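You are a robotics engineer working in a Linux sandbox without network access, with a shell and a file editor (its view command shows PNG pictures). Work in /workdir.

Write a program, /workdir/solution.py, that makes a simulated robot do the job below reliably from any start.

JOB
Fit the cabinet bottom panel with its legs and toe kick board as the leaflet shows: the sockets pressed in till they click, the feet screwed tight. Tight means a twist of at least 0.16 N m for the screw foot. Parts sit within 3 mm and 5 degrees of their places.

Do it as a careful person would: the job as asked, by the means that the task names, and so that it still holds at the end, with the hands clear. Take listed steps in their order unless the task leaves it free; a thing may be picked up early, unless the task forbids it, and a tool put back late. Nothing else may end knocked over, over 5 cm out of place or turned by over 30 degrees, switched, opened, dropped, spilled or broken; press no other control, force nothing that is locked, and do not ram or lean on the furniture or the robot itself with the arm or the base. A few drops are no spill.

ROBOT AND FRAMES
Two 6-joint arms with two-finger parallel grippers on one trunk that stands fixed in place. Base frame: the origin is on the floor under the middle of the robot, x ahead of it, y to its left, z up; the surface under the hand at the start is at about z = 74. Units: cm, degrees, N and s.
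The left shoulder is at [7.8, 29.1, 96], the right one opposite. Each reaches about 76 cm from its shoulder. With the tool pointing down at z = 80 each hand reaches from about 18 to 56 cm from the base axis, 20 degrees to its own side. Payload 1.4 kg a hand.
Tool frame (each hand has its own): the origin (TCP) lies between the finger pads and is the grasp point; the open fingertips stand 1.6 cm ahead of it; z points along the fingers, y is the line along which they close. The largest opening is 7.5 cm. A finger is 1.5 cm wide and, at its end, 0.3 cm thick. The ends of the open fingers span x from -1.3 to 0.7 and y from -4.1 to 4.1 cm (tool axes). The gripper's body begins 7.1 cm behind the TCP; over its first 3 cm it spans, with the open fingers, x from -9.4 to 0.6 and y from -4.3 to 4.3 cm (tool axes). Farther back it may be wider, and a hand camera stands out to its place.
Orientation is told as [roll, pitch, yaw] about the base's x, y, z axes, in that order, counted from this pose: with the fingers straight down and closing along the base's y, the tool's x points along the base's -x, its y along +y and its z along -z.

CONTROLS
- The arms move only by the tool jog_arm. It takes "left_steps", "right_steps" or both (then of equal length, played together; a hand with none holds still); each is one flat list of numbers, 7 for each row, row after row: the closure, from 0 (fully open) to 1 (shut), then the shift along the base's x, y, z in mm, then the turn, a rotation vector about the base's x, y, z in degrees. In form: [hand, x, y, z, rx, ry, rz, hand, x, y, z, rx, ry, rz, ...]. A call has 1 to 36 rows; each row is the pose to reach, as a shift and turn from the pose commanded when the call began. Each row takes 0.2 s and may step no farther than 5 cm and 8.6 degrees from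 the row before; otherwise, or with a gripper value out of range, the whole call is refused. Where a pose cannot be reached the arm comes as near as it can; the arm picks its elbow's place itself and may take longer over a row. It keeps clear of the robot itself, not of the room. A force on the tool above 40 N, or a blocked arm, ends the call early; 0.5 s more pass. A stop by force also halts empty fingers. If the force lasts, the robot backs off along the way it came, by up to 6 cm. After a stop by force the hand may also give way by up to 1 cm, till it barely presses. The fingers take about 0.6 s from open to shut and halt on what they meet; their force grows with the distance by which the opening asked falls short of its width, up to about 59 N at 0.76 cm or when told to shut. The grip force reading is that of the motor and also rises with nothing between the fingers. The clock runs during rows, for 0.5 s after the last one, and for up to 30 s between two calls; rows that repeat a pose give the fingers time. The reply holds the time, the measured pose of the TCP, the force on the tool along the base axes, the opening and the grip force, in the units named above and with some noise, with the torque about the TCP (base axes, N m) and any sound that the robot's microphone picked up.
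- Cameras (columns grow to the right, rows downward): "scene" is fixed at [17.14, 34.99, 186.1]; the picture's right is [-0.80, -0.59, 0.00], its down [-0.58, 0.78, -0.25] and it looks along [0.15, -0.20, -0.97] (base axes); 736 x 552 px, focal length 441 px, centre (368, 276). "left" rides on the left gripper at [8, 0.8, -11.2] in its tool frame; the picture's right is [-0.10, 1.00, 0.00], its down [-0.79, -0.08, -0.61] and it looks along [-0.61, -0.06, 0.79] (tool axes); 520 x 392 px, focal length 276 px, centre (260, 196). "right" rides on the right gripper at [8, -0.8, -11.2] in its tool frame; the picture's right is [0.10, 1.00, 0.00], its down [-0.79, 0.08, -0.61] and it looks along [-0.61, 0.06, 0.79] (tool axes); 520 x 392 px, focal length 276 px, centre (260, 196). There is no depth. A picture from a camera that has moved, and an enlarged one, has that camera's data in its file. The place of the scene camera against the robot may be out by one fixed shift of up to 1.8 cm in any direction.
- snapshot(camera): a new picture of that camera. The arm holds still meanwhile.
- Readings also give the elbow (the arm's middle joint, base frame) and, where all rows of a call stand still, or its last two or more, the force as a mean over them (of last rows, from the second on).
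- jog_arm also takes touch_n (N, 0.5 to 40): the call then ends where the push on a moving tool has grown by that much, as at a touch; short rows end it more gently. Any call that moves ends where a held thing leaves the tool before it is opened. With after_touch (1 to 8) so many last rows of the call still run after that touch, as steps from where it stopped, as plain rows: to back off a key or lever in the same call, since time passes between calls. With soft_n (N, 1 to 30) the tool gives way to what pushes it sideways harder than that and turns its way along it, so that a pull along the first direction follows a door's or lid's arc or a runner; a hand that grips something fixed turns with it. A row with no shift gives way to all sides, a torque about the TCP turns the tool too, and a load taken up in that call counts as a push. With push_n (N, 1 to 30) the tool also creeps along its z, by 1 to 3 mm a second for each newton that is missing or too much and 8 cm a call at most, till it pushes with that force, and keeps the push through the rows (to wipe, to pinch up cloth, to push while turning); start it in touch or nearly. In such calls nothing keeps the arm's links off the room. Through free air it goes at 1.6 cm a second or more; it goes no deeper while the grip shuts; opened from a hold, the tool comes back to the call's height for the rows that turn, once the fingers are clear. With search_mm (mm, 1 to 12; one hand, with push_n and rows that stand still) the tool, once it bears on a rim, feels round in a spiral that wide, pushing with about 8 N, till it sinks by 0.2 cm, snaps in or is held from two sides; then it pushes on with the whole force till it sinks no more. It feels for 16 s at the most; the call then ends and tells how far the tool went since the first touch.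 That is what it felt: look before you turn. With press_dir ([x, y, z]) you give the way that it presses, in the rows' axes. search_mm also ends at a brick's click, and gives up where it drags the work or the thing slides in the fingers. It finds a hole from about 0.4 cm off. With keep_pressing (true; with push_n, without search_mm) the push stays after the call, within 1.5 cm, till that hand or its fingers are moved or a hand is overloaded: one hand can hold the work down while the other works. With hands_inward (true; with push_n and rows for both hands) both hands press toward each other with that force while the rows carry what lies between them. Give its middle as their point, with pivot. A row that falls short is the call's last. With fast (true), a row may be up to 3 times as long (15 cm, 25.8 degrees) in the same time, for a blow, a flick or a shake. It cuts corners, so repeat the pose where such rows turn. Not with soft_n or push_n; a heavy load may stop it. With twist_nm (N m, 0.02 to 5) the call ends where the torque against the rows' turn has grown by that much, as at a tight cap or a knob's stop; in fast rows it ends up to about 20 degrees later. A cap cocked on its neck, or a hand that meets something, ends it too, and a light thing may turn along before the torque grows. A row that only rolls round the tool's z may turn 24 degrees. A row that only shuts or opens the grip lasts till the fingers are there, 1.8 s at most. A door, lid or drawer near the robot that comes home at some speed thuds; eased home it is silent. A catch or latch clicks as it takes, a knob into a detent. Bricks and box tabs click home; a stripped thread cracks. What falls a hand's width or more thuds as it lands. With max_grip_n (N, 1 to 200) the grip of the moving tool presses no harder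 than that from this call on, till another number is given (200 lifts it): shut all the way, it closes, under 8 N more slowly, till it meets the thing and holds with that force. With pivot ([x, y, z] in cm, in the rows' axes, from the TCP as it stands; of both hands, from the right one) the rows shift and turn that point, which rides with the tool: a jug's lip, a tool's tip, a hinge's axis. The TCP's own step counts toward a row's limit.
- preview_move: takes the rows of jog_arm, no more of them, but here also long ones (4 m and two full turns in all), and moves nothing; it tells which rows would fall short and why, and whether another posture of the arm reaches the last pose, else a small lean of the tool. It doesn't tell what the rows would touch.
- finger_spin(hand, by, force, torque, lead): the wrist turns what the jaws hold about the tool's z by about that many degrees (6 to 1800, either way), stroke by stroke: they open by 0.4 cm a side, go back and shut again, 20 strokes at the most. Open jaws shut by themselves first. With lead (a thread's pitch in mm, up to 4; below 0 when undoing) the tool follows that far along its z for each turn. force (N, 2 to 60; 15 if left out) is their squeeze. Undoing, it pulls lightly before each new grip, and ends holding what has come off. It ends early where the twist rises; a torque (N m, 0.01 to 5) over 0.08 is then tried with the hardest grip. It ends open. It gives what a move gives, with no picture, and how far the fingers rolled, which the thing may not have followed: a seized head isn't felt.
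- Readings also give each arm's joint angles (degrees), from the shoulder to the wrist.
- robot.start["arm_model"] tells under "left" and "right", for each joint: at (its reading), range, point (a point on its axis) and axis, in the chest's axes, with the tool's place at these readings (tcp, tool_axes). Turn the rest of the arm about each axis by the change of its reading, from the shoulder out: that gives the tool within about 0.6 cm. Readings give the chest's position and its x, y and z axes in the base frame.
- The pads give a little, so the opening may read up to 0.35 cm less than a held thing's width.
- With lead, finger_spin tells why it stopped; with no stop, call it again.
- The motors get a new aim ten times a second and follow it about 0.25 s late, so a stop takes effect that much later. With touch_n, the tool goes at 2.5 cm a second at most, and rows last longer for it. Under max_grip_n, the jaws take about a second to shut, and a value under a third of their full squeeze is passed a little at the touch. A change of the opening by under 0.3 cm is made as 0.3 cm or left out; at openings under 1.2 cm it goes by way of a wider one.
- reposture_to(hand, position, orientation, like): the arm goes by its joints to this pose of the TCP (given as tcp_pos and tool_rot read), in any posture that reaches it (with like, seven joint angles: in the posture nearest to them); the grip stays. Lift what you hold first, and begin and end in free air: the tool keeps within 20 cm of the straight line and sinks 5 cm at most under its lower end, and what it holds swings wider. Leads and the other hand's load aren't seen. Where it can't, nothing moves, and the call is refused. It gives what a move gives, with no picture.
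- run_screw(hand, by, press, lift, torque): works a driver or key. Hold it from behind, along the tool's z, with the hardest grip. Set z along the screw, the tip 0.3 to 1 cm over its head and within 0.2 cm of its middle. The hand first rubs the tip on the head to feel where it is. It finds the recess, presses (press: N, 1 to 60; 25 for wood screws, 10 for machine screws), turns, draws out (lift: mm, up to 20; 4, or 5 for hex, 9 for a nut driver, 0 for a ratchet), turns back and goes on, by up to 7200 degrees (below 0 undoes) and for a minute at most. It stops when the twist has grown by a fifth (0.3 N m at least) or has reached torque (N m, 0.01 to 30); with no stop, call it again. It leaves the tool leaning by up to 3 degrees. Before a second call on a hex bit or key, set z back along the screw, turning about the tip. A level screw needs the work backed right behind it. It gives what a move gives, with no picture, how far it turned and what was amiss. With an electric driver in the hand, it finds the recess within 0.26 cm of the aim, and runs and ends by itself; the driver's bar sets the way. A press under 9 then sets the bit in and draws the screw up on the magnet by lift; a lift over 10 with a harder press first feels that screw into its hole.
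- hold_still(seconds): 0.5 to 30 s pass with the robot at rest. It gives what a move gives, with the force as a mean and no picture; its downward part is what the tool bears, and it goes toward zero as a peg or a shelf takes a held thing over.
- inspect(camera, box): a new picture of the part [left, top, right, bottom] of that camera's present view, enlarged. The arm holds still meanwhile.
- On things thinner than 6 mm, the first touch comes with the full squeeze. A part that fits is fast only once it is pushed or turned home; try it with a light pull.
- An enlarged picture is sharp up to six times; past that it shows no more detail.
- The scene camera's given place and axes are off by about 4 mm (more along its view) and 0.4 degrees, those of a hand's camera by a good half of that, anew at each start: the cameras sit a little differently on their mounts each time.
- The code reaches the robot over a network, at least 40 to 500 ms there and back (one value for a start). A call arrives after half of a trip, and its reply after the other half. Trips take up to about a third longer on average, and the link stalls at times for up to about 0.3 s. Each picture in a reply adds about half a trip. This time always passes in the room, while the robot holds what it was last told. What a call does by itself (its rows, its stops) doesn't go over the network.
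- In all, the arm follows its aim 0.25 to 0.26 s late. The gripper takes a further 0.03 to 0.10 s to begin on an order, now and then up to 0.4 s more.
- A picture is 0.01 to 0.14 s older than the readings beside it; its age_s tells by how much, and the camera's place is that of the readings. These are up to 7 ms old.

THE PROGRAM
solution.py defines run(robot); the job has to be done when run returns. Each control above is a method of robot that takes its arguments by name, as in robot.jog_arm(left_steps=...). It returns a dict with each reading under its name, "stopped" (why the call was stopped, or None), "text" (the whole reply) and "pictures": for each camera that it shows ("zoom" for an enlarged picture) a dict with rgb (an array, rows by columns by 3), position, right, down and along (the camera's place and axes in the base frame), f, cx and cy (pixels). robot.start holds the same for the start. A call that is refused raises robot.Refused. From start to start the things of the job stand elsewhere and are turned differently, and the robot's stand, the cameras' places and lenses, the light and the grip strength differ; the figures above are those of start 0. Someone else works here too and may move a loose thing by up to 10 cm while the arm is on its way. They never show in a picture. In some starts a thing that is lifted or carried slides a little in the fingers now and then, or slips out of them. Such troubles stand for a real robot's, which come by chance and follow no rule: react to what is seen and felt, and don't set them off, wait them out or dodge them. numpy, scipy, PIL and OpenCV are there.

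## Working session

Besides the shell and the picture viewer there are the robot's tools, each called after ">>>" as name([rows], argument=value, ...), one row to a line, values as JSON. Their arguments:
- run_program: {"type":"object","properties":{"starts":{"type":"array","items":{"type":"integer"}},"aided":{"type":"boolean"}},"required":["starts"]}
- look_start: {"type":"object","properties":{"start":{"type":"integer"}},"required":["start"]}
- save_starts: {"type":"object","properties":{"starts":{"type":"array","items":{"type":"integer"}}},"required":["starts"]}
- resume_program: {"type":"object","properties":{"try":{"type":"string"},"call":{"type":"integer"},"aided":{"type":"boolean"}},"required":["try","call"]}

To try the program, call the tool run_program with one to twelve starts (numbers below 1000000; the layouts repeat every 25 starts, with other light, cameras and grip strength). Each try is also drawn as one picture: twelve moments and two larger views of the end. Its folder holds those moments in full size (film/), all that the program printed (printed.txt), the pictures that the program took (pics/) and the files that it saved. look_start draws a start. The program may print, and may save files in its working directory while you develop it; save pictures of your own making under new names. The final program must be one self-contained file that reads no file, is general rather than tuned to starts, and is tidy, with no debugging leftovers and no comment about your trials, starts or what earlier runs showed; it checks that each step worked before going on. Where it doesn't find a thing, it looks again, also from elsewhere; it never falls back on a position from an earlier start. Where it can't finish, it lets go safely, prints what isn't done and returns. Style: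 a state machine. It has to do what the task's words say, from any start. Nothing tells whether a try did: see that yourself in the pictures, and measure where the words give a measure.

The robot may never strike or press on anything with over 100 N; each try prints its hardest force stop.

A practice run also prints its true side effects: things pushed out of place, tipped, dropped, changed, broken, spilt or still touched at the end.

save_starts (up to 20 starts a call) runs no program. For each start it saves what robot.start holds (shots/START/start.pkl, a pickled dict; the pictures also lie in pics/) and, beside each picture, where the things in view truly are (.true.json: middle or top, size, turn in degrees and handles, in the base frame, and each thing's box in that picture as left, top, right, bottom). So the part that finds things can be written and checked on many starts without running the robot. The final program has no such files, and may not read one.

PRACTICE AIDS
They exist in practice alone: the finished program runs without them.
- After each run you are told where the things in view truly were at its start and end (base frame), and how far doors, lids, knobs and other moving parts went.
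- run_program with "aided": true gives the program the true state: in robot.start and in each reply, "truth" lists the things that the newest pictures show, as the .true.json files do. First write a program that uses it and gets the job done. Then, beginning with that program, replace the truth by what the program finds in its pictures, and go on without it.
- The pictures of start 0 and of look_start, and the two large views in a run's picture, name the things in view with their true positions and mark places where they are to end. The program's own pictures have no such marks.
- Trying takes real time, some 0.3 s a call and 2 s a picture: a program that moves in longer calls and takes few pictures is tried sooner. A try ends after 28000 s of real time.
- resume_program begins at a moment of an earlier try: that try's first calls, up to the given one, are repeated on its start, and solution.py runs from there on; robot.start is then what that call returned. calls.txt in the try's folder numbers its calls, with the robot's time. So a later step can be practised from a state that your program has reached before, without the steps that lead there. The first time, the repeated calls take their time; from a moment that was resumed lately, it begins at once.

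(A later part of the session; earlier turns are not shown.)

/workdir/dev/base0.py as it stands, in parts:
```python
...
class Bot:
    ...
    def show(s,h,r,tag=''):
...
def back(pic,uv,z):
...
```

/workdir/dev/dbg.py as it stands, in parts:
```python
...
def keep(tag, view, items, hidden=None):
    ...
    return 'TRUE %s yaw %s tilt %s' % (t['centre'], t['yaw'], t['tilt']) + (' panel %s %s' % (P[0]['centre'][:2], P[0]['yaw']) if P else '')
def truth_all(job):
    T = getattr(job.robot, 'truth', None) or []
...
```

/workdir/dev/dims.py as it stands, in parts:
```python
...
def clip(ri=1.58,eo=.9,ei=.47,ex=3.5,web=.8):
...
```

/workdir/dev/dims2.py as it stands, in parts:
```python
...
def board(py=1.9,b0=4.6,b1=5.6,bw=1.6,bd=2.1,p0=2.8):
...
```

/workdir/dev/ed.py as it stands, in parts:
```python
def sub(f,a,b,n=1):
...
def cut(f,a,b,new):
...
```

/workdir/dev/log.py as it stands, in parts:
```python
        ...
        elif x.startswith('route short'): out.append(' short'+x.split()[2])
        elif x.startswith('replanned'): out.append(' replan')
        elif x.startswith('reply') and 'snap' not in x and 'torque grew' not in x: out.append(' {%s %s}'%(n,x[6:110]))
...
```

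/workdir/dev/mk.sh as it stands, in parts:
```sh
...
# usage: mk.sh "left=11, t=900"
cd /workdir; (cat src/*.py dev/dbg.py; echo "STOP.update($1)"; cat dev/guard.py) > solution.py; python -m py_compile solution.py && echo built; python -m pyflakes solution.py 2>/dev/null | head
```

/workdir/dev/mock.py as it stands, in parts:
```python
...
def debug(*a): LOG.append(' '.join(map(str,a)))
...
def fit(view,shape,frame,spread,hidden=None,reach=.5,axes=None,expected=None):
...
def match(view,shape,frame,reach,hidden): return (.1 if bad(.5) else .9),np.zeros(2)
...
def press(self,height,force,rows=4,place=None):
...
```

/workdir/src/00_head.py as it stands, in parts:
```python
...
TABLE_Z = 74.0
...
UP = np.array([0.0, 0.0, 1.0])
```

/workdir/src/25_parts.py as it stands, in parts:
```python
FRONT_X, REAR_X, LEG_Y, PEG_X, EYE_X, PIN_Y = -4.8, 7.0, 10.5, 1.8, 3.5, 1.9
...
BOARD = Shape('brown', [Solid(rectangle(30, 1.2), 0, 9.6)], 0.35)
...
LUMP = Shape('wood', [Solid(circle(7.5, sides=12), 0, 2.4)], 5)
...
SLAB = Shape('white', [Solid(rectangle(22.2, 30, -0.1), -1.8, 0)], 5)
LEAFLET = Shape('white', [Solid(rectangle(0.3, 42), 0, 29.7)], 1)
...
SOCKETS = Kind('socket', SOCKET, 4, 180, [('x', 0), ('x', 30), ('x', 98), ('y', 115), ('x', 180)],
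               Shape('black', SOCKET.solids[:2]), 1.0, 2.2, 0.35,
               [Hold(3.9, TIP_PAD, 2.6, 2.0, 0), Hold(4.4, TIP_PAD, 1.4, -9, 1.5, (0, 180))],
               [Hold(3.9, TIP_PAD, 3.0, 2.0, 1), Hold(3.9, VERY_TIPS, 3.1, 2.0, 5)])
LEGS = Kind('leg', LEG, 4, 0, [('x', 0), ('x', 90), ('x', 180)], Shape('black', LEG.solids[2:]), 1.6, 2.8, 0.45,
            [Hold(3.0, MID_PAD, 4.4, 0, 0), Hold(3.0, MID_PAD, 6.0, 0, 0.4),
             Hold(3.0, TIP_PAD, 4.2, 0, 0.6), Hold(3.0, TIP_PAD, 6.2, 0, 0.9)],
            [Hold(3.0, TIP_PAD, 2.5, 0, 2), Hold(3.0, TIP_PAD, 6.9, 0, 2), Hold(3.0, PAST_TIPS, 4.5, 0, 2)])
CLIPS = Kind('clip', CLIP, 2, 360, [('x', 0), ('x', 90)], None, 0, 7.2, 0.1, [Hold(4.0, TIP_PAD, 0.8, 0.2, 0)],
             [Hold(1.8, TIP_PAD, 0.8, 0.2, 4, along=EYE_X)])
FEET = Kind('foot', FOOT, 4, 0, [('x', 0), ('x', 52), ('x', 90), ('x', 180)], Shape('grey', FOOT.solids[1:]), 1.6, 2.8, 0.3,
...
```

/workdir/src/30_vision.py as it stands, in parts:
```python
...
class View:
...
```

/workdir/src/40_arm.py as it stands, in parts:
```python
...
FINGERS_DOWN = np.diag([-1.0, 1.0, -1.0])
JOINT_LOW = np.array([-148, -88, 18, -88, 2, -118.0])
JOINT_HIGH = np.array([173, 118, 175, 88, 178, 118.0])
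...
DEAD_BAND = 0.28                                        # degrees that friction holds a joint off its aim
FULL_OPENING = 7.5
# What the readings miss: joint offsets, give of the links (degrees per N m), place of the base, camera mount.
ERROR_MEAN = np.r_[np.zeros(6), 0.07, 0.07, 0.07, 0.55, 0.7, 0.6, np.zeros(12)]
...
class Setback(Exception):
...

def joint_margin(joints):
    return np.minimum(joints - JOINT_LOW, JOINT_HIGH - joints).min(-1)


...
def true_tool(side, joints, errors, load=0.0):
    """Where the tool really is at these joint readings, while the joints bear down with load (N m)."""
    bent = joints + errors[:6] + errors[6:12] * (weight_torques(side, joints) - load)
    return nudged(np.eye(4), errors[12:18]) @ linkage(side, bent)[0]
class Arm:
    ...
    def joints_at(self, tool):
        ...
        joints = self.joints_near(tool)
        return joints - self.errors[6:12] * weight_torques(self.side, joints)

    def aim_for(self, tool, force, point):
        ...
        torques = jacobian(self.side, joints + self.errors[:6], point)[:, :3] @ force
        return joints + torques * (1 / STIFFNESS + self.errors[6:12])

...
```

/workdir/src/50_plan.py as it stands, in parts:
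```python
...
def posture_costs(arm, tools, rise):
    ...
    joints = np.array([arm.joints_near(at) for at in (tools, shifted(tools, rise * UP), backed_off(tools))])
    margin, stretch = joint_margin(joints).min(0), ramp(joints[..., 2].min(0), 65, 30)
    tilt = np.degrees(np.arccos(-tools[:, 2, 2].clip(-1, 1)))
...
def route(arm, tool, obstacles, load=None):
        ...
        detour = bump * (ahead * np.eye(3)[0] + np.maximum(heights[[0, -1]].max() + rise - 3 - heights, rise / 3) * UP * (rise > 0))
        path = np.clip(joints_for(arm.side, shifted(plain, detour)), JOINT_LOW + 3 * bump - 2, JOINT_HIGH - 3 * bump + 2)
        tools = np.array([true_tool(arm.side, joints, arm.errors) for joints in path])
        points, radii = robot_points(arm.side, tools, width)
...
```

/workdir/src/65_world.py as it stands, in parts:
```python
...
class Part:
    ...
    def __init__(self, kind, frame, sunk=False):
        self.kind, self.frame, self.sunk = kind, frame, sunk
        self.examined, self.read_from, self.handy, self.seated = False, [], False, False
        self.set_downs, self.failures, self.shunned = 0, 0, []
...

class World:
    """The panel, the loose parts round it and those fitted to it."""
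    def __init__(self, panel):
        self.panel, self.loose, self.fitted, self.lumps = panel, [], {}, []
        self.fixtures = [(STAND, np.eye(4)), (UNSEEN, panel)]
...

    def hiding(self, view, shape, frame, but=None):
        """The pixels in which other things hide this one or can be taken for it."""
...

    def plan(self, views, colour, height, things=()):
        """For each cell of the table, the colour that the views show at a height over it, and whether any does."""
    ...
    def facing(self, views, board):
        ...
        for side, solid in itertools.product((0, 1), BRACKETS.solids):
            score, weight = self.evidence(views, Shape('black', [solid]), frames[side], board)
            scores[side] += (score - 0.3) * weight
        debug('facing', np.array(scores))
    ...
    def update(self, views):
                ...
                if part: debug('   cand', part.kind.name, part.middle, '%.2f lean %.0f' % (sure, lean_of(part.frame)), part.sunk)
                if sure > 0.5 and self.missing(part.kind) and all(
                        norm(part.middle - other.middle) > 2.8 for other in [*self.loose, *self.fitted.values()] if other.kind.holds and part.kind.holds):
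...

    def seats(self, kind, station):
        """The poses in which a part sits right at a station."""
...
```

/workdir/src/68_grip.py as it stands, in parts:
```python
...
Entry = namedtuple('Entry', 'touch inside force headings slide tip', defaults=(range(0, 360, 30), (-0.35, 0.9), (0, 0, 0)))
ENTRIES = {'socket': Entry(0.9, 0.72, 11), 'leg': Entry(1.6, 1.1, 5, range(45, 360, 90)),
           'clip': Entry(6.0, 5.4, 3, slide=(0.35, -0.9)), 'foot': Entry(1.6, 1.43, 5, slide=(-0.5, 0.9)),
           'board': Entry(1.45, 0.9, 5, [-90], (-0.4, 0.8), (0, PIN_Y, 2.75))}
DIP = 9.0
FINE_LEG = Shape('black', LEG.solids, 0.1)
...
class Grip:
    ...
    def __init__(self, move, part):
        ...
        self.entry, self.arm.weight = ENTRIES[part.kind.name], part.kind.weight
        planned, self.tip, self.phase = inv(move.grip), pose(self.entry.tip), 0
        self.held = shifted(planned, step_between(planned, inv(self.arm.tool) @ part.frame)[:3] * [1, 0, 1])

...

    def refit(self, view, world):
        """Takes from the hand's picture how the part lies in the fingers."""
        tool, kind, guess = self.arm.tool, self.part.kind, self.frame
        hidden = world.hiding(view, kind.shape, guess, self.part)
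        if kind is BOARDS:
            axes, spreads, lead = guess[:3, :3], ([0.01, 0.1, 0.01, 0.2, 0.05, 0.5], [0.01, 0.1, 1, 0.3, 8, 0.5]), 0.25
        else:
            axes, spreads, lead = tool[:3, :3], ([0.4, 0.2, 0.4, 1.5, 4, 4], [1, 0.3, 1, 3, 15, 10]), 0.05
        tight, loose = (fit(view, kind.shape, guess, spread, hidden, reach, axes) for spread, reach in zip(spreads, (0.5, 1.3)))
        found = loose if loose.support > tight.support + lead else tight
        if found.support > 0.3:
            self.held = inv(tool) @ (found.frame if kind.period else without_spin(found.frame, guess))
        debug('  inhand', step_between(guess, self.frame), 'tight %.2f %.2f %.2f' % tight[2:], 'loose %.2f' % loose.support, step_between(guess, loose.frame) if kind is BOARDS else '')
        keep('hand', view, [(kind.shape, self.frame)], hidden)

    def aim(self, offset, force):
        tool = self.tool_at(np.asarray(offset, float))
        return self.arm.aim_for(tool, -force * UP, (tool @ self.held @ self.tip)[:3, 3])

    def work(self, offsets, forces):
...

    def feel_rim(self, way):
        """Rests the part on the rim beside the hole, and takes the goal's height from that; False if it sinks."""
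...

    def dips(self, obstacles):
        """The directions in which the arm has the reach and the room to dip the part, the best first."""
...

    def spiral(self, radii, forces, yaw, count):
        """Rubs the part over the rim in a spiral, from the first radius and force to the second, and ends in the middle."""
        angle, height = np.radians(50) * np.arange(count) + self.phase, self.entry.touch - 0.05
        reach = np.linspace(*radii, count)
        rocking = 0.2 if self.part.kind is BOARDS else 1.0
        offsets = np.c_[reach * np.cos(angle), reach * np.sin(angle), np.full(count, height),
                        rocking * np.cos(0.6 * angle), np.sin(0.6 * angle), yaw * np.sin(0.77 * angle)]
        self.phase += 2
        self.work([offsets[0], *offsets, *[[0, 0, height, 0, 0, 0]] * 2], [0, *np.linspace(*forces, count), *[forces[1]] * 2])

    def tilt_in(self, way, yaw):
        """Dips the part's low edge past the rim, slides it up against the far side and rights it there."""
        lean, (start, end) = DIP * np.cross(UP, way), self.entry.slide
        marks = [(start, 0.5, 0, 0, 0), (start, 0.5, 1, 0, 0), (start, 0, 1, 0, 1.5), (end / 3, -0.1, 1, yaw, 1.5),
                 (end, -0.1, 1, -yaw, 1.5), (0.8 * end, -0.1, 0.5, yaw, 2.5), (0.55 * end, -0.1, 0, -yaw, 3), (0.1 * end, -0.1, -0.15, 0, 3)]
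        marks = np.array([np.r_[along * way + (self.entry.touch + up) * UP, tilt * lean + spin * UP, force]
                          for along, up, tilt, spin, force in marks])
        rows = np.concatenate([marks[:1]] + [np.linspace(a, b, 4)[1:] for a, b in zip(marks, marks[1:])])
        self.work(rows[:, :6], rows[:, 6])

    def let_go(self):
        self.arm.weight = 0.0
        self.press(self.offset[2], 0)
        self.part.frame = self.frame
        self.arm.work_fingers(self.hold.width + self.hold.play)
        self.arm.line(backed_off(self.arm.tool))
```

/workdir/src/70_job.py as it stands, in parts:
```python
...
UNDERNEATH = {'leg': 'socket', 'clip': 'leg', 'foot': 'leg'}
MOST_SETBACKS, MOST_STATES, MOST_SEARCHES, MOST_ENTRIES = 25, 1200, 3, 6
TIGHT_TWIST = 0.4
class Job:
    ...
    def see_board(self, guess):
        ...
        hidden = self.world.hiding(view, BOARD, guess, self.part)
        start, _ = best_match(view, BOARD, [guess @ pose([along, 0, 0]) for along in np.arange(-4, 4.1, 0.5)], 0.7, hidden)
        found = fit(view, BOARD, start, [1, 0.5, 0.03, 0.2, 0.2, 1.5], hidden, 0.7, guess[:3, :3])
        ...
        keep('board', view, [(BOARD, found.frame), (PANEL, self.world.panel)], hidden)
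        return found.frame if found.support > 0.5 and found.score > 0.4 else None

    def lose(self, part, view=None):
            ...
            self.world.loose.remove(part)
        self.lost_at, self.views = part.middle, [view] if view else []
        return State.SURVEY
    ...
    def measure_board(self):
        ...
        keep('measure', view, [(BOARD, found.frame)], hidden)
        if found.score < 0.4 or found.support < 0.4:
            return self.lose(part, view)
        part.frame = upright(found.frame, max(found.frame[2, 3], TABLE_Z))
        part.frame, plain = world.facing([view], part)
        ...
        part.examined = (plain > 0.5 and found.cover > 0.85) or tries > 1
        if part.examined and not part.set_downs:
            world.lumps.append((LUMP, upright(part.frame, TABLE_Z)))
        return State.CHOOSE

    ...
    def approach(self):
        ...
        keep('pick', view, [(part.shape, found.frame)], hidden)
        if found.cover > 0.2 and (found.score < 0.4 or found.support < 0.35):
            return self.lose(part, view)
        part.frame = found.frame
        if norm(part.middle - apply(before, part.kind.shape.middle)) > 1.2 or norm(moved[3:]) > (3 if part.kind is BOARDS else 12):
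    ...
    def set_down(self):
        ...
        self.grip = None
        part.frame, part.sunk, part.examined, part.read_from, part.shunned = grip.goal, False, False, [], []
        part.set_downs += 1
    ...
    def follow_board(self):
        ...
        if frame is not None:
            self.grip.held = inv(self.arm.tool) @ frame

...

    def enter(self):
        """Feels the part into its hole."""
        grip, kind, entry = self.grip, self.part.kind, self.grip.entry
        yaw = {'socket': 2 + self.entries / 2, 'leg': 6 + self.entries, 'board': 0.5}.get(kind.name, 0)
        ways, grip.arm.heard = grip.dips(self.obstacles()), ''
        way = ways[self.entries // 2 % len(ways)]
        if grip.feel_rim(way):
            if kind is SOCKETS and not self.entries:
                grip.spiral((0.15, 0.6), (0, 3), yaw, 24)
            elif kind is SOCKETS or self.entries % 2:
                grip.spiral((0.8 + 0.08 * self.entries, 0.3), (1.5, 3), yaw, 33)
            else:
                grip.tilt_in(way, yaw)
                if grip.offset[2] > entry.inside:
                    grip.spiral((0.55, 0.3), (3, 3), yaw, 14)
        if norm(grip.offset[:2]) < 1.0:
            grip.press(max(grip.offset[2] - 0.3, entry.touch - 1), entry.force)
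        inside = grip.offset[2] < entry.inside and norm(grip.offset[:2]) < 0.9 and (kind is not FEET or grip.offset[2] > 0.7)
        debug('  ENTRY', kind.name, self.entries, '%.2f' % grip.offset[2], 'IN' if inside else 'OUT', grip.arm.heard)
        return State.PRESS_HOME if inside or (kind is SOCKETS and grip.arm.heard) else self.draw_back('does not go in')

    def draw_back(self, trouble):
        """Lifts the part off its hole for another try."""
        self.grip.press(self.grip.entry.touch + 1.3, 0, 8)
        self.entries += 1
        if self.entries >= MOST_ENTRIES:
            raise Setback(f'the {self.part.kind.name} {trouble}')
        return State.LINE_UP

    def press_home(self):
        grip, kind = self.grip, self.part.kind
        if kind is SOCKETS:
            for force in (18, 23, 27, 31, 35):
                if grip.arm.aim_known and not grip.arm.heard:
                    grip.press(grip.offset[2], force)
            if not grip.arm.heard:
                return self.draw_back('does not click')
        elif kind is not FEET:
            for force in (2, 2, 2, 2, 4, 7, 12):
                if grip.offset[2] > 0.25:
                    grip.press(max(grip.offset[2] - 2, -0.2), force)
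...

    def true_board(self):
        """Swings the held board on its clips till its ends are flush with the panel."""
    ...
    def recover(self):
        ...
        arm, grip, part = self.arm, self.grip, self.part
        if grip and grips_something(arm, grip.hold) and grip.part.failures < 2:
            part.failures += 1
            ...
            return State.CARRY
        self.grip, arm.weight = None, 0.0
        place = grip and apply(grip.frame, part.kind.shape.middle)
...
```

```bash
cd /workdir && python - <<'E'
exec(open('dev/ed.py').read())
# arm
sub('40_arm.py',"JOINT_LOW = np.array([-148, -88, 18,","JOINT_LOW = np.array([-148, -88, 25,")
sub('40_arm.py',"FULL_OPENING = 7.5\n","LOAD_SHARE = 0.42                                       # of the links' give, what a push at the hand brings out\nFULL_OPENING = 7.5\n")
sub('40_arm.py',"(weight_torques(side, joints) - load)","(weight_torques(side, joints) - LOAD_SHARE * load)")
sub('40_arm.py',"(1 / STIFFNESS + self.errors[6:12])","(1 / STIFFNESS + LOAD_SHARE * self.errors[6:12])")
sub('40_arm.py',"def joint_margin(joints):",'''def unstretched(joints, least):
    """Draws the hand in till the elbow has this bend at least; near a straight elbow the force readings run wild."""
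    return joints + np.maximum(least - joints[..., 2:3], 0) * np.array([0, -0.49, 1, -0.51, 0, 0])


def joint_margin(joints):''')
sub('40_arm.py',"""        return joints - self.errors[6:12] * weight_torques(self.side, joints)
""","""        return unstretched(joints - self.errors[6:12] * weight_torques(self.side, joints), JOINT_LOW[2] + 1)
""")
sub('50_plan.py',"        path = np.clip(joints_for(arm.side, shifted(plain, detour)), JOINT_LOW + 3 * bump - 2, JOINT_HIGH - 3 * bump + 2)\n",
"""        path = unstretched(joints_for(arm.side, shifted(plain, detour)), JOINT_LOW[2] + 13 * bump)
        path = np.clip(path, JOINT_LOW + 3 * bump - 2, JOINT_HIGH - 3 * bump + 2)
""")
sub('50_plan.py',"ramp(joints[..., 2].min(0), 65, 30)","ramp(joints[..., 2].min(0), 65, 30)")
# grip
cut('68_grip.py',"ENTRIES = {","DIP = 9.0","""ENTRIES = {'socket': Entry(0.9, 0.58, 11), 'leg': Entry(1.6, 1.1, 5, range(45, 360, 90)),
           'clip': Entry(6.0, 5.4, 3, slide=(0.7, -1.2)), 'foot': Entry(1.6, 1.41, 5, slide=(-0.5, 0.9)),
           'board': Entry(1.45, 0.9, 5, [-90], (-0.4, 0.8), (0, PIN_Y, 2.75))}
""")
sub('68_grip.py',"planned, self.tip, self.phase = inv(move.grip), pose(self.entry.tip), 0\n        self.held = shifted(","planned, self.tip, self.phase, self.mishaps = inv(move.grip), pose(self.entry.tip), 0, 0\n        self.held = self.trusted = shifted(")
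cut('68_grip.py',"    def refit(self","    def aim(self",'''    def refit(self, view, world):
        """Takes from the hand's picture how the part lies in the fingers; a large slide counts only where it shows plainly."""
        tool, kind, guess = self.arm.tool, self.part.kind, self.frame
        hidden = world.hiding(view, kind.shape, guess, self.part)
        if kind is BOARDS:
            axes, spreads, lead = guess[:3, :3], ([0.01, 0.1, 0.01, 0.2, 0.05, 0.5], [0.01, 0.1, 1, 0.3, 8, 0.5]), 0.25
        else:
            axes, spreads, lead = tool[:3, :3], ([0.2, 0.15, 0.2, 1, 1, 3], [1, 0.3, 1, 3, 15, 10]), 0.06
        tight, loose = (fit(view, kind.shape, guess, spread, hidden, reach, axes, tool @ self.trusted)
                        for spread, reach in zip(spreads, (0.5, 1.3)))
        slid = loose.support > tight.support + lead + 0.3 * ramp(loose.cover, 0.4, 0.15) * (kind is not BOARDS)
        found = loose if slid else tight
        if found.support > 0.3:
            self.held = inv(tool) @ (found.frame if kind.period else without_spin(found.frame, guess))
            self.trusted = self.held if slid or found.cover > 0.55 else self.trusted
        debug('  inhand', step_between(guess, self.frame), 'tight %.2f %.2f %.2f' % tight[2:], 'loose %.2f' % loose.support, 'SLID' * bool(slid), step_between(guess, loose.frame) if kind is BOARDS else '')
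        keep('hand', view, [(kind.shape, self.frame)], hidden)

''')
cut('68_grip.py',"    def feel_rim(self","    def dips(self",'''    def feel_rim(self, place):
        """Rests the part on the rim beside the hole and takes the goal's height from that; False if it is in already."""
        entry = self.entry
        self.work([np.r_[place[:2], entry.touch + up, 0, 0, 0] for up in (0.5, 0.5, 0.5, 0.3, 0, 0, 0, 0, 0)],
                  np.array([0, 0, 0, 0, 0.1, 0.4, 0.7, 1, 1]) * entry.force)
        error = self.offset - np.r_[place[:2], entry.touch, 0, 0, 0]
        if error[2] < -0.7 or error[:3] @ unit(place) < -0.4:
            return False
        self.goal = shifted(self.goal, error[2] * UP)
        if self.part.kind is BOARDS:
            self.goal = nudged(self.goal, np.r_[0, 0, 0, unit(place) * (unit(place) @ error[3:])])
        self.work([np.r_[place[:2], entry.touch + 0.6, 0, 0, 0]] * 2 + [np.r_[0, 0, entry.touch + 0.6, 0, 0, 0]] * 2, [0] * 4)
        return True

''')
cut('68_grip.py',"    def spiral(self","    def let_go(self",'''    def spiral(self, radii, forces, yaw, count):
        """Rubs the part over the rim in a spiral, from the first radius and force to the second, and ends in the middle.

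        The force swells and ebbs on the way, since friction holds the soft arm back.
        """
        angle, height = np.radians(45) * np.arange(count) + self.phase, self.entry.touch - 0.05
        reach, pushes = np.linspace(*radii, count), np.linspace(*forces, count) * (1 + 0.7 * np.sin(1.7 * angle))
        rocking = 0.2 if self.part.kind is BOARDS else 1.0
        offsets = np.c_[reach * np.cos(angle), reach * np.sin(angle), np.full(count, height),
                        rocking * np.cos(0.6 * angle), np.sin(0.6 * angle), yaw * np.sin(0.77 * angle)]
        self.phase += 2
        self.work([offsets[0], *offsets, *[[0, 0, height, 0, 0, 0]] * 2], [0, *pushes, *[forces[1]] * 2])

    def tilt_in(self, way, yaw):
        """Dips the part's low edge past the rim, slides it up against the far side and rights it there."""
        lean, (start, end) = DIP * np.cross(UP, way), self.entry.slide
        marks = [(start, 0.6, 0, 0, 0), (start, 0.6, 1, 0, 0), (start, 0.4, 1, 0, 0), (start, 0, 1, 0, 1.5),
                 (end / 3, -0.1, 1, yaw, 1.5), (end, -0.1, 1, -yaw, 1.5), (0.8 * end, -0.1, 0.5, yaw, 2.5),
                 (0.55 * end, -0.1, 0, -yaw, 3), (0.1 * end, -0.1, -0.15, 0, 3)]
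        marks = np.array([np.r_[along * way + (self.entry.touch + up) * UP, tilt * lean + spin * UP, force]
                          for along, up, tilt, spin, force in marks])
        rows = np.concatenate([marks[:1]] + [np.linspace(a, b, 4)[1:] for a, b in zip(marks, marks[1:])])
        self.work(rows[:, :6], rows[:, 6])

    def take_anew(self):
        """Lets a part that is jammed in its hole right itself between the fingers."""
        height = self.press(self.offset[2], 0)
        self.arm.work_fingers(self.hold.width + 0.8)
        self.arm.work_fingers(0)
        self.held = self.trusted = inv(self.arm.tool) @ shifted(self.goal, height / 2 * UP)
        self.check()

    def lower(self):
        """Lowers the part where it is till something bears it."""
        for _ in range(25):
            if self.arm.pressing() > 2 or apply(self.frame, self.part.kind.shape.points)[:, 2].min() < TABLE_Z:
                return
            self.arm.line(shifted(self.arm.tool, -1.2 * UP))

''')
# job
cut('70_job.py',"    def enter(self):","    def true_board(self):",'''    def enter(self):
        """Feels the part into its hole, in another manner at each try."""
        grip, kind, entry, tries = self.grip, self.part.kind, self.grip.entry, self.entries
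        yaw = {'socket': 2 + tries / 2, 'leg': 6 + tries, 'board': 0.5}.get(kind.name, 0)
        ways, grip.arm.heard = grip.dips(self.obstacles()), ''
        way = ways[tries // 2 % len(ways)]
        if kind not in RIM_TOUCH or grip.feel_rim(-RIM_TOUCH[kind.name] * way):
            if tries >= MOST_ENTRIES:
                raise Setback(f'the {kind.name} does not go in')
            if tries % 2:
                grip.spiral((0.9 + 0.06 * tries, 0.3), (1, 2), yaw, 33)
            elif kind is SOCKETS or (kind is FEET and not tries):
                grip.spiral((0.15 + 0.08 * tries, 0.6), (0, 3), yaw, 24)
            else:
                grip.tilt_in(way, yaw)
                if grip.offset[2] > entry.inside:
                    grip.spiral((0.6, 0.3), (2, 2), yaw, 14)
        if norm(grip.offset[:2]) < 1.0:
            grip.press(max(grip.offset[2] - 0.3, entry.touch - 1), entry.force, place=(0, 0) if kind is FEET else None)
        inside = grip.offset[2] < entry.inside and norm(grip.offset[:2]) < 0.9 and (kind is not FEET or grip.offset[2] > 0.6)
        debug('  ENTRY', kind.name, tries, '%.2f' % grip.offset[2], 'IN' if inside else 'OUT', grip.arm.heard)
        return State.PRESS_HOME if inside or (kind is SOCKETS and (tries or grip.arm.heard)) else self.draw_back()

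    def draw_back(self):
        """Lifts the part off its hole for another try."""
        self.grip.press(self.grip.entry.touch + (0.8 if self.part.kind is FEET else 1.3), 0, 8)
        self.entries += 1
        if self.entries > MOST_ENTRIES + 1:
            raise Setback(f'the {self.part.kind.name} does not go home')
        return State.LINE_UP

    def press_home(self):
        grip, kind = self.grip, self.part.kind
        if kind is SOCKETS:
            for force in (18, 23, 27, 31, 35) if grip.offset[2] < grip.entry.inside else (18, 25):
                if grip.arm.aim_known and not grip.arm.heard:
                    grip.press(grip.offset[2], force)
            if not grip.arm.heard:
                return self.draw_back()
        elif kind is not FEET:
            for force in (2, 2, 2, 2, 4, 7, 11):
                if grip.offset[2] > 0.25:
                    grip.press(max(grip.offset[2] - 2, -0.2), force)
            if grip.offset[2] > 0.45:
                if kind is LEGS:
                    grip.take_anew()
                return self.draw_back()
        if kind is CLIPS:
            self.true_clip()
        elif kind is BOARDS:
            self.true_board()
        grip.let_go()
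        self.grip = None
        return State.VERIFY_BOARD if kind is BOARDS else State.VERIFY

''')
sub('70_job.py',"if kind not in RIM_TOUCH or","if kind.name not in RIM_TOUCH or")
sub('70_job.py',"MOST_SETBACKS, MOST_STATES","RIM_TOUCH = {'foot': 1.25, 'board': 0.65}               # how far beside the hole the rim's height is felt\nMOST_SETBACKS, MOST_STATES")
sub('70_job.py',"            self.grip.held = inv(self.arm.tool) @ frame","            self.grip.held = self.grip.trusted = inv(self.arm.tool) @ frame")
sub('70_job.py',"np.arange(-4, 4.1, 0.5)], 0.7, hidden)","sorted(np.arange(-9, 9.1, 0.5), key=abs)], 0.7, hidden)")
cut('70_job.py',"        if grip and grips_something(arm, grip.hold) and grip.part.failures < 2:","        self.grip, arm.weight = None, 0.0","""        if grip and grips_something(arm, grip.hold):
            part.failures, grip.mishaps = part.failures + 1, grip.mishaps + 1
            arm.settle()
            if grip.mishaps < 4:
                arm.line(shifted(arm.tool, LIFT * UP))
                self.redirect(direct=False)
                return State.CARRY
            if grip.mishaps < 6:
                grip.lower()
""")
sub('70_job.py',"""        self.lost_at, self.views = part.middle""","""        self.world.missed.append(part)
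        self.lost_at, self.views = part.middle""")
sub('70_job.py',"""        if found.cover > 0.2 and (found.score < 0.4 or found.support < 0.35):
            return self.lose(part, view)
""","""        if found.cover > 0.2 and not shows_there(found, part.kind):
            return State.GRASP if part.confirmed else self.lose(part, view)
""")
sub('70_job.py',"        if found.score < 0.4 or found.support < 0.4:\n            return self.lose(part, view)\n","        if not shows_there(found, BOARDS):\n            return self.lose(part, view)\n")
sub('70_job.py',"        part.frame, part.sunk, part.examined, part.read_from, part.shunned = grip.goal, False, False, [], []","        part.frame, part.sunk, part.examined, part.read_from, part.shunned = grip.goal, False, part.kind is BOARDS, [], []")
sub('70_job.py',"""        if part.examined and not part.set_downs:
            world.lumps.append((LUMP, upright(part.frame, TABLE_Z)))
""","""        if part.examined and not part.set_downs:
            world.lumps.append((LUMP, upright(part.frame, TABLE_Z)))
""")
sub('70_job.py',"        return found.frame if found.support > 0.5 and found.score > 0.4 else None","        return found.frame if found.support > 0.5 and found.score > 0.3 else None")
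# world
sub('65_world.py',"self.examined, self.read_from, self.handy, self.seated = False, [], False, False","self.examined, self.read_from, self.handy, self.seated, self.confirmed = False, [], False, False, False")
sub('65_world.py',"self.panel, self.loose, self.fitted, self.lumps = panel, [], {}, []","self.panel, self.loose, self.fitted, self.missed, self.lumps = panel, [], {}, [], []")
sub('65_world.py',"class World:",'''def shows_there(found, kind):
    """Whether a fit has found the thing; the board's colour differs little from that of a holder in shade."""
    return found.support > 0.35 and found.score > (0.15 if kind is BOARDS and found.support > 0.55 else 0.4)


class World:''')
cut('65_world.py',"    def hiding(self","    def plan(self",'''    def hiding(self, view, shape, frame, but=None, more=()):
        """The pixels in which other things hide this one or can be taken for it."""
        points = apply(frame, shape.points[::7])
        reach = norm(points - view.eye) - 0.6
        leaflet = [thing for thing in self.fixtures if thing[0] is LEAFLET]
        things = [(other, at) for other, at in self.things(but) + self.supports() if other is not shape or but is None]
        hidden = view.mask([(other, at) for other, at in [*things, *leaflet, *more]
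                            if (other.colour == shape.colour and other is not SLAB)
                            or other.blocks(apply(inv(at), view.eye), apply(inv(at), points), reach).any()])
        if shape.colour in ('black', 'grey'):
            margin = np.ones((2 * int(0.6 * view.pixels_per_cm(frame[:3, 3])) + 1,) * 2, np.uint8)
            hidden |= view.mask(leaflet) > cv2.dilate(view.paint(np.zeros_like(hidden), shape, frame), margin)
        return hidden

    def evidence(self, views, shape, frame, but=None, more=()):
        """How well the views show the shape at this pose, and how much of it they could show."""
        scores, weights = [0], [1e-3]
        for view in views:
            if seen_share(view, shape, frame, view.hidden) > 0.25:
                hidden = self.hiding(view, shape, frame, but, more)
                scores.append(match(view, shape, frame, 0.7, hidden)[0])
                weights.append(ramp(seen_share(view, shape, frame, hidden), 0.25, 0.9) * ramp(view.pixels_per_cm(frame[:3, 3]), 0, 7))
        return np.average(scores, weights=weights), sum(weights)

''')
sub('65_world.py',"frames[side], board)\n","frames[side], board, [(BOARD, board.frame)])\n")
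cut('65_world.py',"                if sure > 0.5 and self.missing(part.kind) and all(","    def seats(self",'''                if part and self.missing(part.kind):
                    self.admit(part, sure, views)

    def admit(self, part, sure, views):
        """Takes up a newly seen thing; the more often one was missed at that place, the surer it has to be."""
        misses = sum(other.kind is part.kind and norm(other.middle - part.middle) < 2 for other in self.missed)
        crowded = any(norm(part.middle - other.middle) < 2.8 for other in [*self.loose, *self.fitted.values()] if other.kind.holds)
        if sure > min(0.5 + 0.1 * max(misses - 1, 0), 0.8) and not (crowded and part.kind.holds):
            part.confirmed = misses > 0
            self.loose.append(part)
            if part.kind is BOARDS:
                part.frame = self.facing(views, part)[0]

''')
sub('dev/dbg.py',"'SLID'" if 0 else "def truth_all(job):","def truth_all(job):")
sub('dev/log.py',"        elif x.startswith('replanned')","        elif 'SLID' in x: out.append(' slid@'+n)\n        elif x.startswith('replanned')")
E
grep -n "def ramp" -A4 src/10_geometry.py; grep -n "def unit" -A3 src/10_geometry.py
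export OMP_NUM_THREADS=1; python tmp/r10.py | head -14
(timeout 400 python dev/mock.py runs/022_start1/s0049_J.pkl 1 0 > tmp/m1.txt 2>&1 &) ; timeout 400 python dev/mock.py $(ls runs/022_start6/s*_J.pkl | head -1) 3 0.08 > tmp/m2.txt 2>&1; sleep 5; cat tmp/m1.txt tmp/m2.txt
```

```text
75:def ramp(value, zero, one):
76-    return np.clip((value - zero) / (one - zero), 0, 1)
55:def unit(vector):
56-    return vector / (np.linalg.norm(vector, axis=-1, keepdims=True) + 1e-12)
57-
58-
  move leg [ 68.78 -24.05  77.78] lean 0 False right (3.0, (-0.5, 0.1), 6.0, 0) tilt 38 cost 2.3 True [38.86 20.38 76.8 ]
[  7.81  64.84  44.32  29.82 103.32  19.14] [ 69.31 -23.76  84.08] [ 68.33 -23.94  82.56]
[  7.81  64.38  41.41  33.19 103.32  19.14] [ 69.31 -23.76  85.75] [ 68.34 -23.94  84.23]
[  7.81  64.5   35.51  38.98 103.32  19.14] [ 69.3  -23.77  88.25] [ 68.35 -23.93  86.73]
[  9.01  61.82  35.61  41.54 102.7   18.31] [ 68.48 -22.42  90.46] [ 67.54 -22.63  88.95]
[ 12.16  60.07  37.05  41.81 101.06  16.14] [ 67.5  -18.79  91.26] [ 66.56 -19.12  89.76]
[15.37 59.1  37.84 41.96 99.38 13.93] [ 66.46 -15.1   91.68] [ 65.53 -15.57  90.18]
[18.62 58.84 38.   42.01 97.69 11.69] [ 65.35 -11.41  91.79] [ 64.44 -12.02  90.28]
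[21.87 58.77 38.   42.04 95.99  9.45] [64.06 -7.78 91.83] [63.18 -8.51 90.31]
[25.13 58.7  38.   42.07 94.29  7.21] [62.56 -4.24 91.87] [61.71 -5.09 90.34]
[28.39 58.64 38.   42.09 92.59  4.97] [60.84 -0.79 91.92] [60.04 -1.77 90.37]
[31.64 58.58 38.   42.1  90.89  2.72] [58.91  2.55 91.96] [58.16  1.45 90.4 ]
[34.9  58.53 38.   42.11 89.19  0.48] [56.79  5.76 92.01] [56.1   4.55 90.43]
[38.16 58.49 38.   42.11 87.49 -1.77] [54.47  8.84 92.06] [53.85  7.52 90.46]
Not done: board
Gave up: it takes too many tries
{'CHOOSE': 173, 'APPROACH': 164, 'GRASP': 164, 'CARRY': 325, 'LINE_UP': 175, 'ENTER': 14, 'PRESS_HOME': 14, 'VERIFY': 14, 'READ_TENON': 4, 'SCREW': 4, 'MEASURE_BOARD': 1, 'SET_DOWN': 149, 'DONE': 1} 0
Not done: board
Gave up: it takes too many tries
{'CHOOSE': 184, 'APPROACH': 154, 'GRASP': 147, 'CARRY': 299, 'LINE_UP': 178, 'ENTER': 22, 'PRESS_HOME': 18, 'VERIFY': 14, 'SET_DOWN': 119, 'READ_TENON': 4, 'SCREW': 4, 'RECOVER': 14, 'MEASURE_BOARD': 22, 'SURVEY': 14, 'VERIFY_BOARD': 8, 'DONE': 1} 22
```

```bash
cd /workdir && ls && wc -l src/*.py dev/*.py && cat dev/mk.sh && cat dev/mock.py
```

```text
__pycache__
dev
pics
runs
shots
solution.py
src
start0
tmp
    18 src/00_head.py
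    76 src/10_geometry.py
    94 src/20_shapes.py
    77 src/25_parts.py
   184 src/30_vision.py
   258 src/40_arm.py
   240 src/50_plan.py
   136 src/60_survey.py
   288 src/65_world.py
   168 src/68_grip.py
   665 src/70_job.py
   112 dev/base0.py
    60 dev/cal1.py
    31 dev/cal2.py
     7 dev/data.py
    93 dev/dbg.py
    42 dev/dims.py
    15 dev/dims2.py
    29 dev/dims3.py
    24 dev/e1.py
    30 dev/e2.py
    33 dev/e3.py
    18 dev/e4.py
    16 dev/e5.py
     7 dev/ed.py
    15 dev/fing.py
    11 dev/fr.py
    10 dev/fr2.py
    25 dev/guard.py
    20 dev/kin0.py
    27 dev/lib.py
    28 dev/log.py
    26 dev/m_panel.py
    69 dev/mock.py
     9 dev/t1.py
    10 dev/t_ik.py
    85 dev/x0.py
    39 dev/x1.py
    19 dev/x2.py
    31 dev/x3.py
    11 dev/x4.py
    35 dev/x5.py
  3191 total
#!/bin/bash
# usage: mk.sh "left=11, t=900"
cd /workdir; (cat src/*.py dev/dbg.py; echo "STOP.update($1)"; cat dev/guard.py) > solution.py; python -m py_compile solution.py && echo built; python -m pyflakes solution.py 2>/dev/null | head
# kinematic mock: mock.py STASH SEED FAILRATE
exec(open('dev/lib.py').read())
rng=np.random.default_rng(int(sys.argv[2])); RATE=float(sys.argv[3]); LOG=[]
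def bad(k=1): return rng.random()<RATE*k
def debug(*a): LOG.append(' '.join(map(str,a)))
class Mock:
    class Refused(Exception): pass
    def __init__(s):
        s.T={n:linkage(sd,joints_for(sd,pose([8,55*sd,100],tool_axes(85*sd))))[0] for n,sd in(('left',1),('right',-1))}; s.w={'left':7.5,'right':7.5}; s.start=s.reply(); s.snap=False; s.tw=0.1
    def reply(s,**k):
        d=dict(stopped=None,**k)
        for n,T in s.T.items():
            d[n+'_tcp_pos']=T[:3,3]; d[n+'_tool_rot']=Rotation.from_matrix(T[:3,:3]@FINGERS_DOWN).as_euler('xyz',degrees=True); d[n+'_grip_width']=s.w[n]; d[n+'_wrist_torque']=[0,0,getattr(s,'tw',0)]
        return d
    def jog_arm(s,**k):
        n='left' if 'left_steps' in k else 'right'; R=np.array(k[n+'_steps']).reshape(-1,7); assert len(R)<=36
        lim=3 if k.get('fast') else 1; prev=np.zeros(7)
        for r in R:
            assert norm(r[1:4]-prev[1:4])<=50*lim and norm(rotvec(rot(r[4:])@rot(prev[4:]).T))<=8.6*lim,(r,prev); prev=r
        s.T[n]=nudged(s.T[n],np.r_[R[-1,1:4]/10,R[-1,4:]]); w=7.5*(1-R[-1,0])
        if R[-1,0]==1: w=(0 if bad(.1) else s.w[n] if s.w[n]<.1 else (FEET.holds[0] if J.part in J.world.fitted.values() else J.move.hold).width-.1)
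        s.w[n]=w; d=s.reply(heard='snap' if s.snap else None); s.snap=False
        if bad(.05): d['stopped']='mock stop'
        if k.get('twist_nm') and rng.random()<.3: d['stopped']='twist'; s.tw=.5
        elif R[-1,0]<1: s.tw=.1
        return d
    def reposture_to(s,hand,position,orientation,like):
        s.T[hand]=pose(position,Rotation.from_euler('xyz',orientation,degrees=True).as_matrix()@FINGERS_DOWN); return s.reply()
    def pic(s,camera):
        C=pose([17,35,186],np.array([[-.8,-.59,0],[-.58,.78,-.25],[.15,-.2,-.97]]).T) if camera=='scene' else s.T[camera]@camera_in_tool(1 if camera=='left' else -1)
        h,w,f=(552,736,441) if camera=='scene' else (392,520,276)
        return dict(rgb=np.full((h,w,3),128,'uint8'),position=C[:3,3],right=C[:3,0],down=C[:3,1],along=C[:3,2],f=f,cx=w/2,cy=h/2)
    def snapshot(s,camera): return s.reply(pictures={camera:s.pic(camera)})
    def inspect(s,camera,box): return s.reply(pictures={'zoom':s.pic(camera)})
M=Mock()
def fit(view,shape,frame,spread,hidden=None,reach=.5,axes=None,expected=None):
    if bad(.5): return Fit(frame,np.eye(6),.1,1,.1)
    return Fit(nudged(frame,rng.normal(size=6)*np.minimum(spread,1)*(.03+bad()*.5)),100*np.eye(6),.9,1,.9)
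def match(view,shape,frame,reach,hidden): return (.1 if bad(.5) else .9),np.zeros(2)
def best_match(view,shape,frames,reach,hidden): return frames[len(frames)//2],(.1 if bad(.5) else .9)
_aim=Arm.aim_for
def aim_for(self,tool,force,point):
    if force[2]<-20 and not bad(2): M.snap=True
    return _aim(self,shifted(tool,UP*.6*(force[2]<-1.9 and bad())),force*0,point)
_press=Grip.press
def press(self,height,force,rows=4,place=None):
    if force>=3 and force==self.entry.force and not bad(3): height=min(height,self.entry.inside-.15)
    return _press(self,height,force,rows,place)
Grip.press=press
_facing=World.facing
World.facing=lambda s,v,b:(b.frame,0 if bad(3) else 1)
Arm.aim_for=aim_for; Arm.order_for=lambda s,a:a
LOST=[]; _lose=Job.lose
def lose(self,part,view=None):
    if part in self.world.loose: LOST.append(part)
    return _lose(self,part,view)
Job.lose=lose
def update(self,views):
    while LOST and not bad():
        p=LOST.pop(); self.loose.append(Part(p.kind,HOME[p.kind.name].pop(0) if p.frame[2,3]>77 and HOME[p.kind.name] else p.frame))
World.update=update
J=revive(M,sys.argv[1]); J.scene.look()
HOME={k.name:[p.frame for p in J.world.parts(k)] for k in ALL_KINDS.values()}
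for a in J.arms: M.T[a.name]=linkage(a.side,a.aim)[0]; a.take(M.reply())
import traceback,collections
try: J.run(State.CHOOSE)
except Exception: print('\n'.join(LOG[-8:])); traceback.print_exc()
print(dict(collections.Counter(l.split()[1] for l in LOG if l.startswith('=='))),J.setbacks)
open('tmp/mock%s.log'%sys.argv[2],'w').write('\n'.join(LOG))
```

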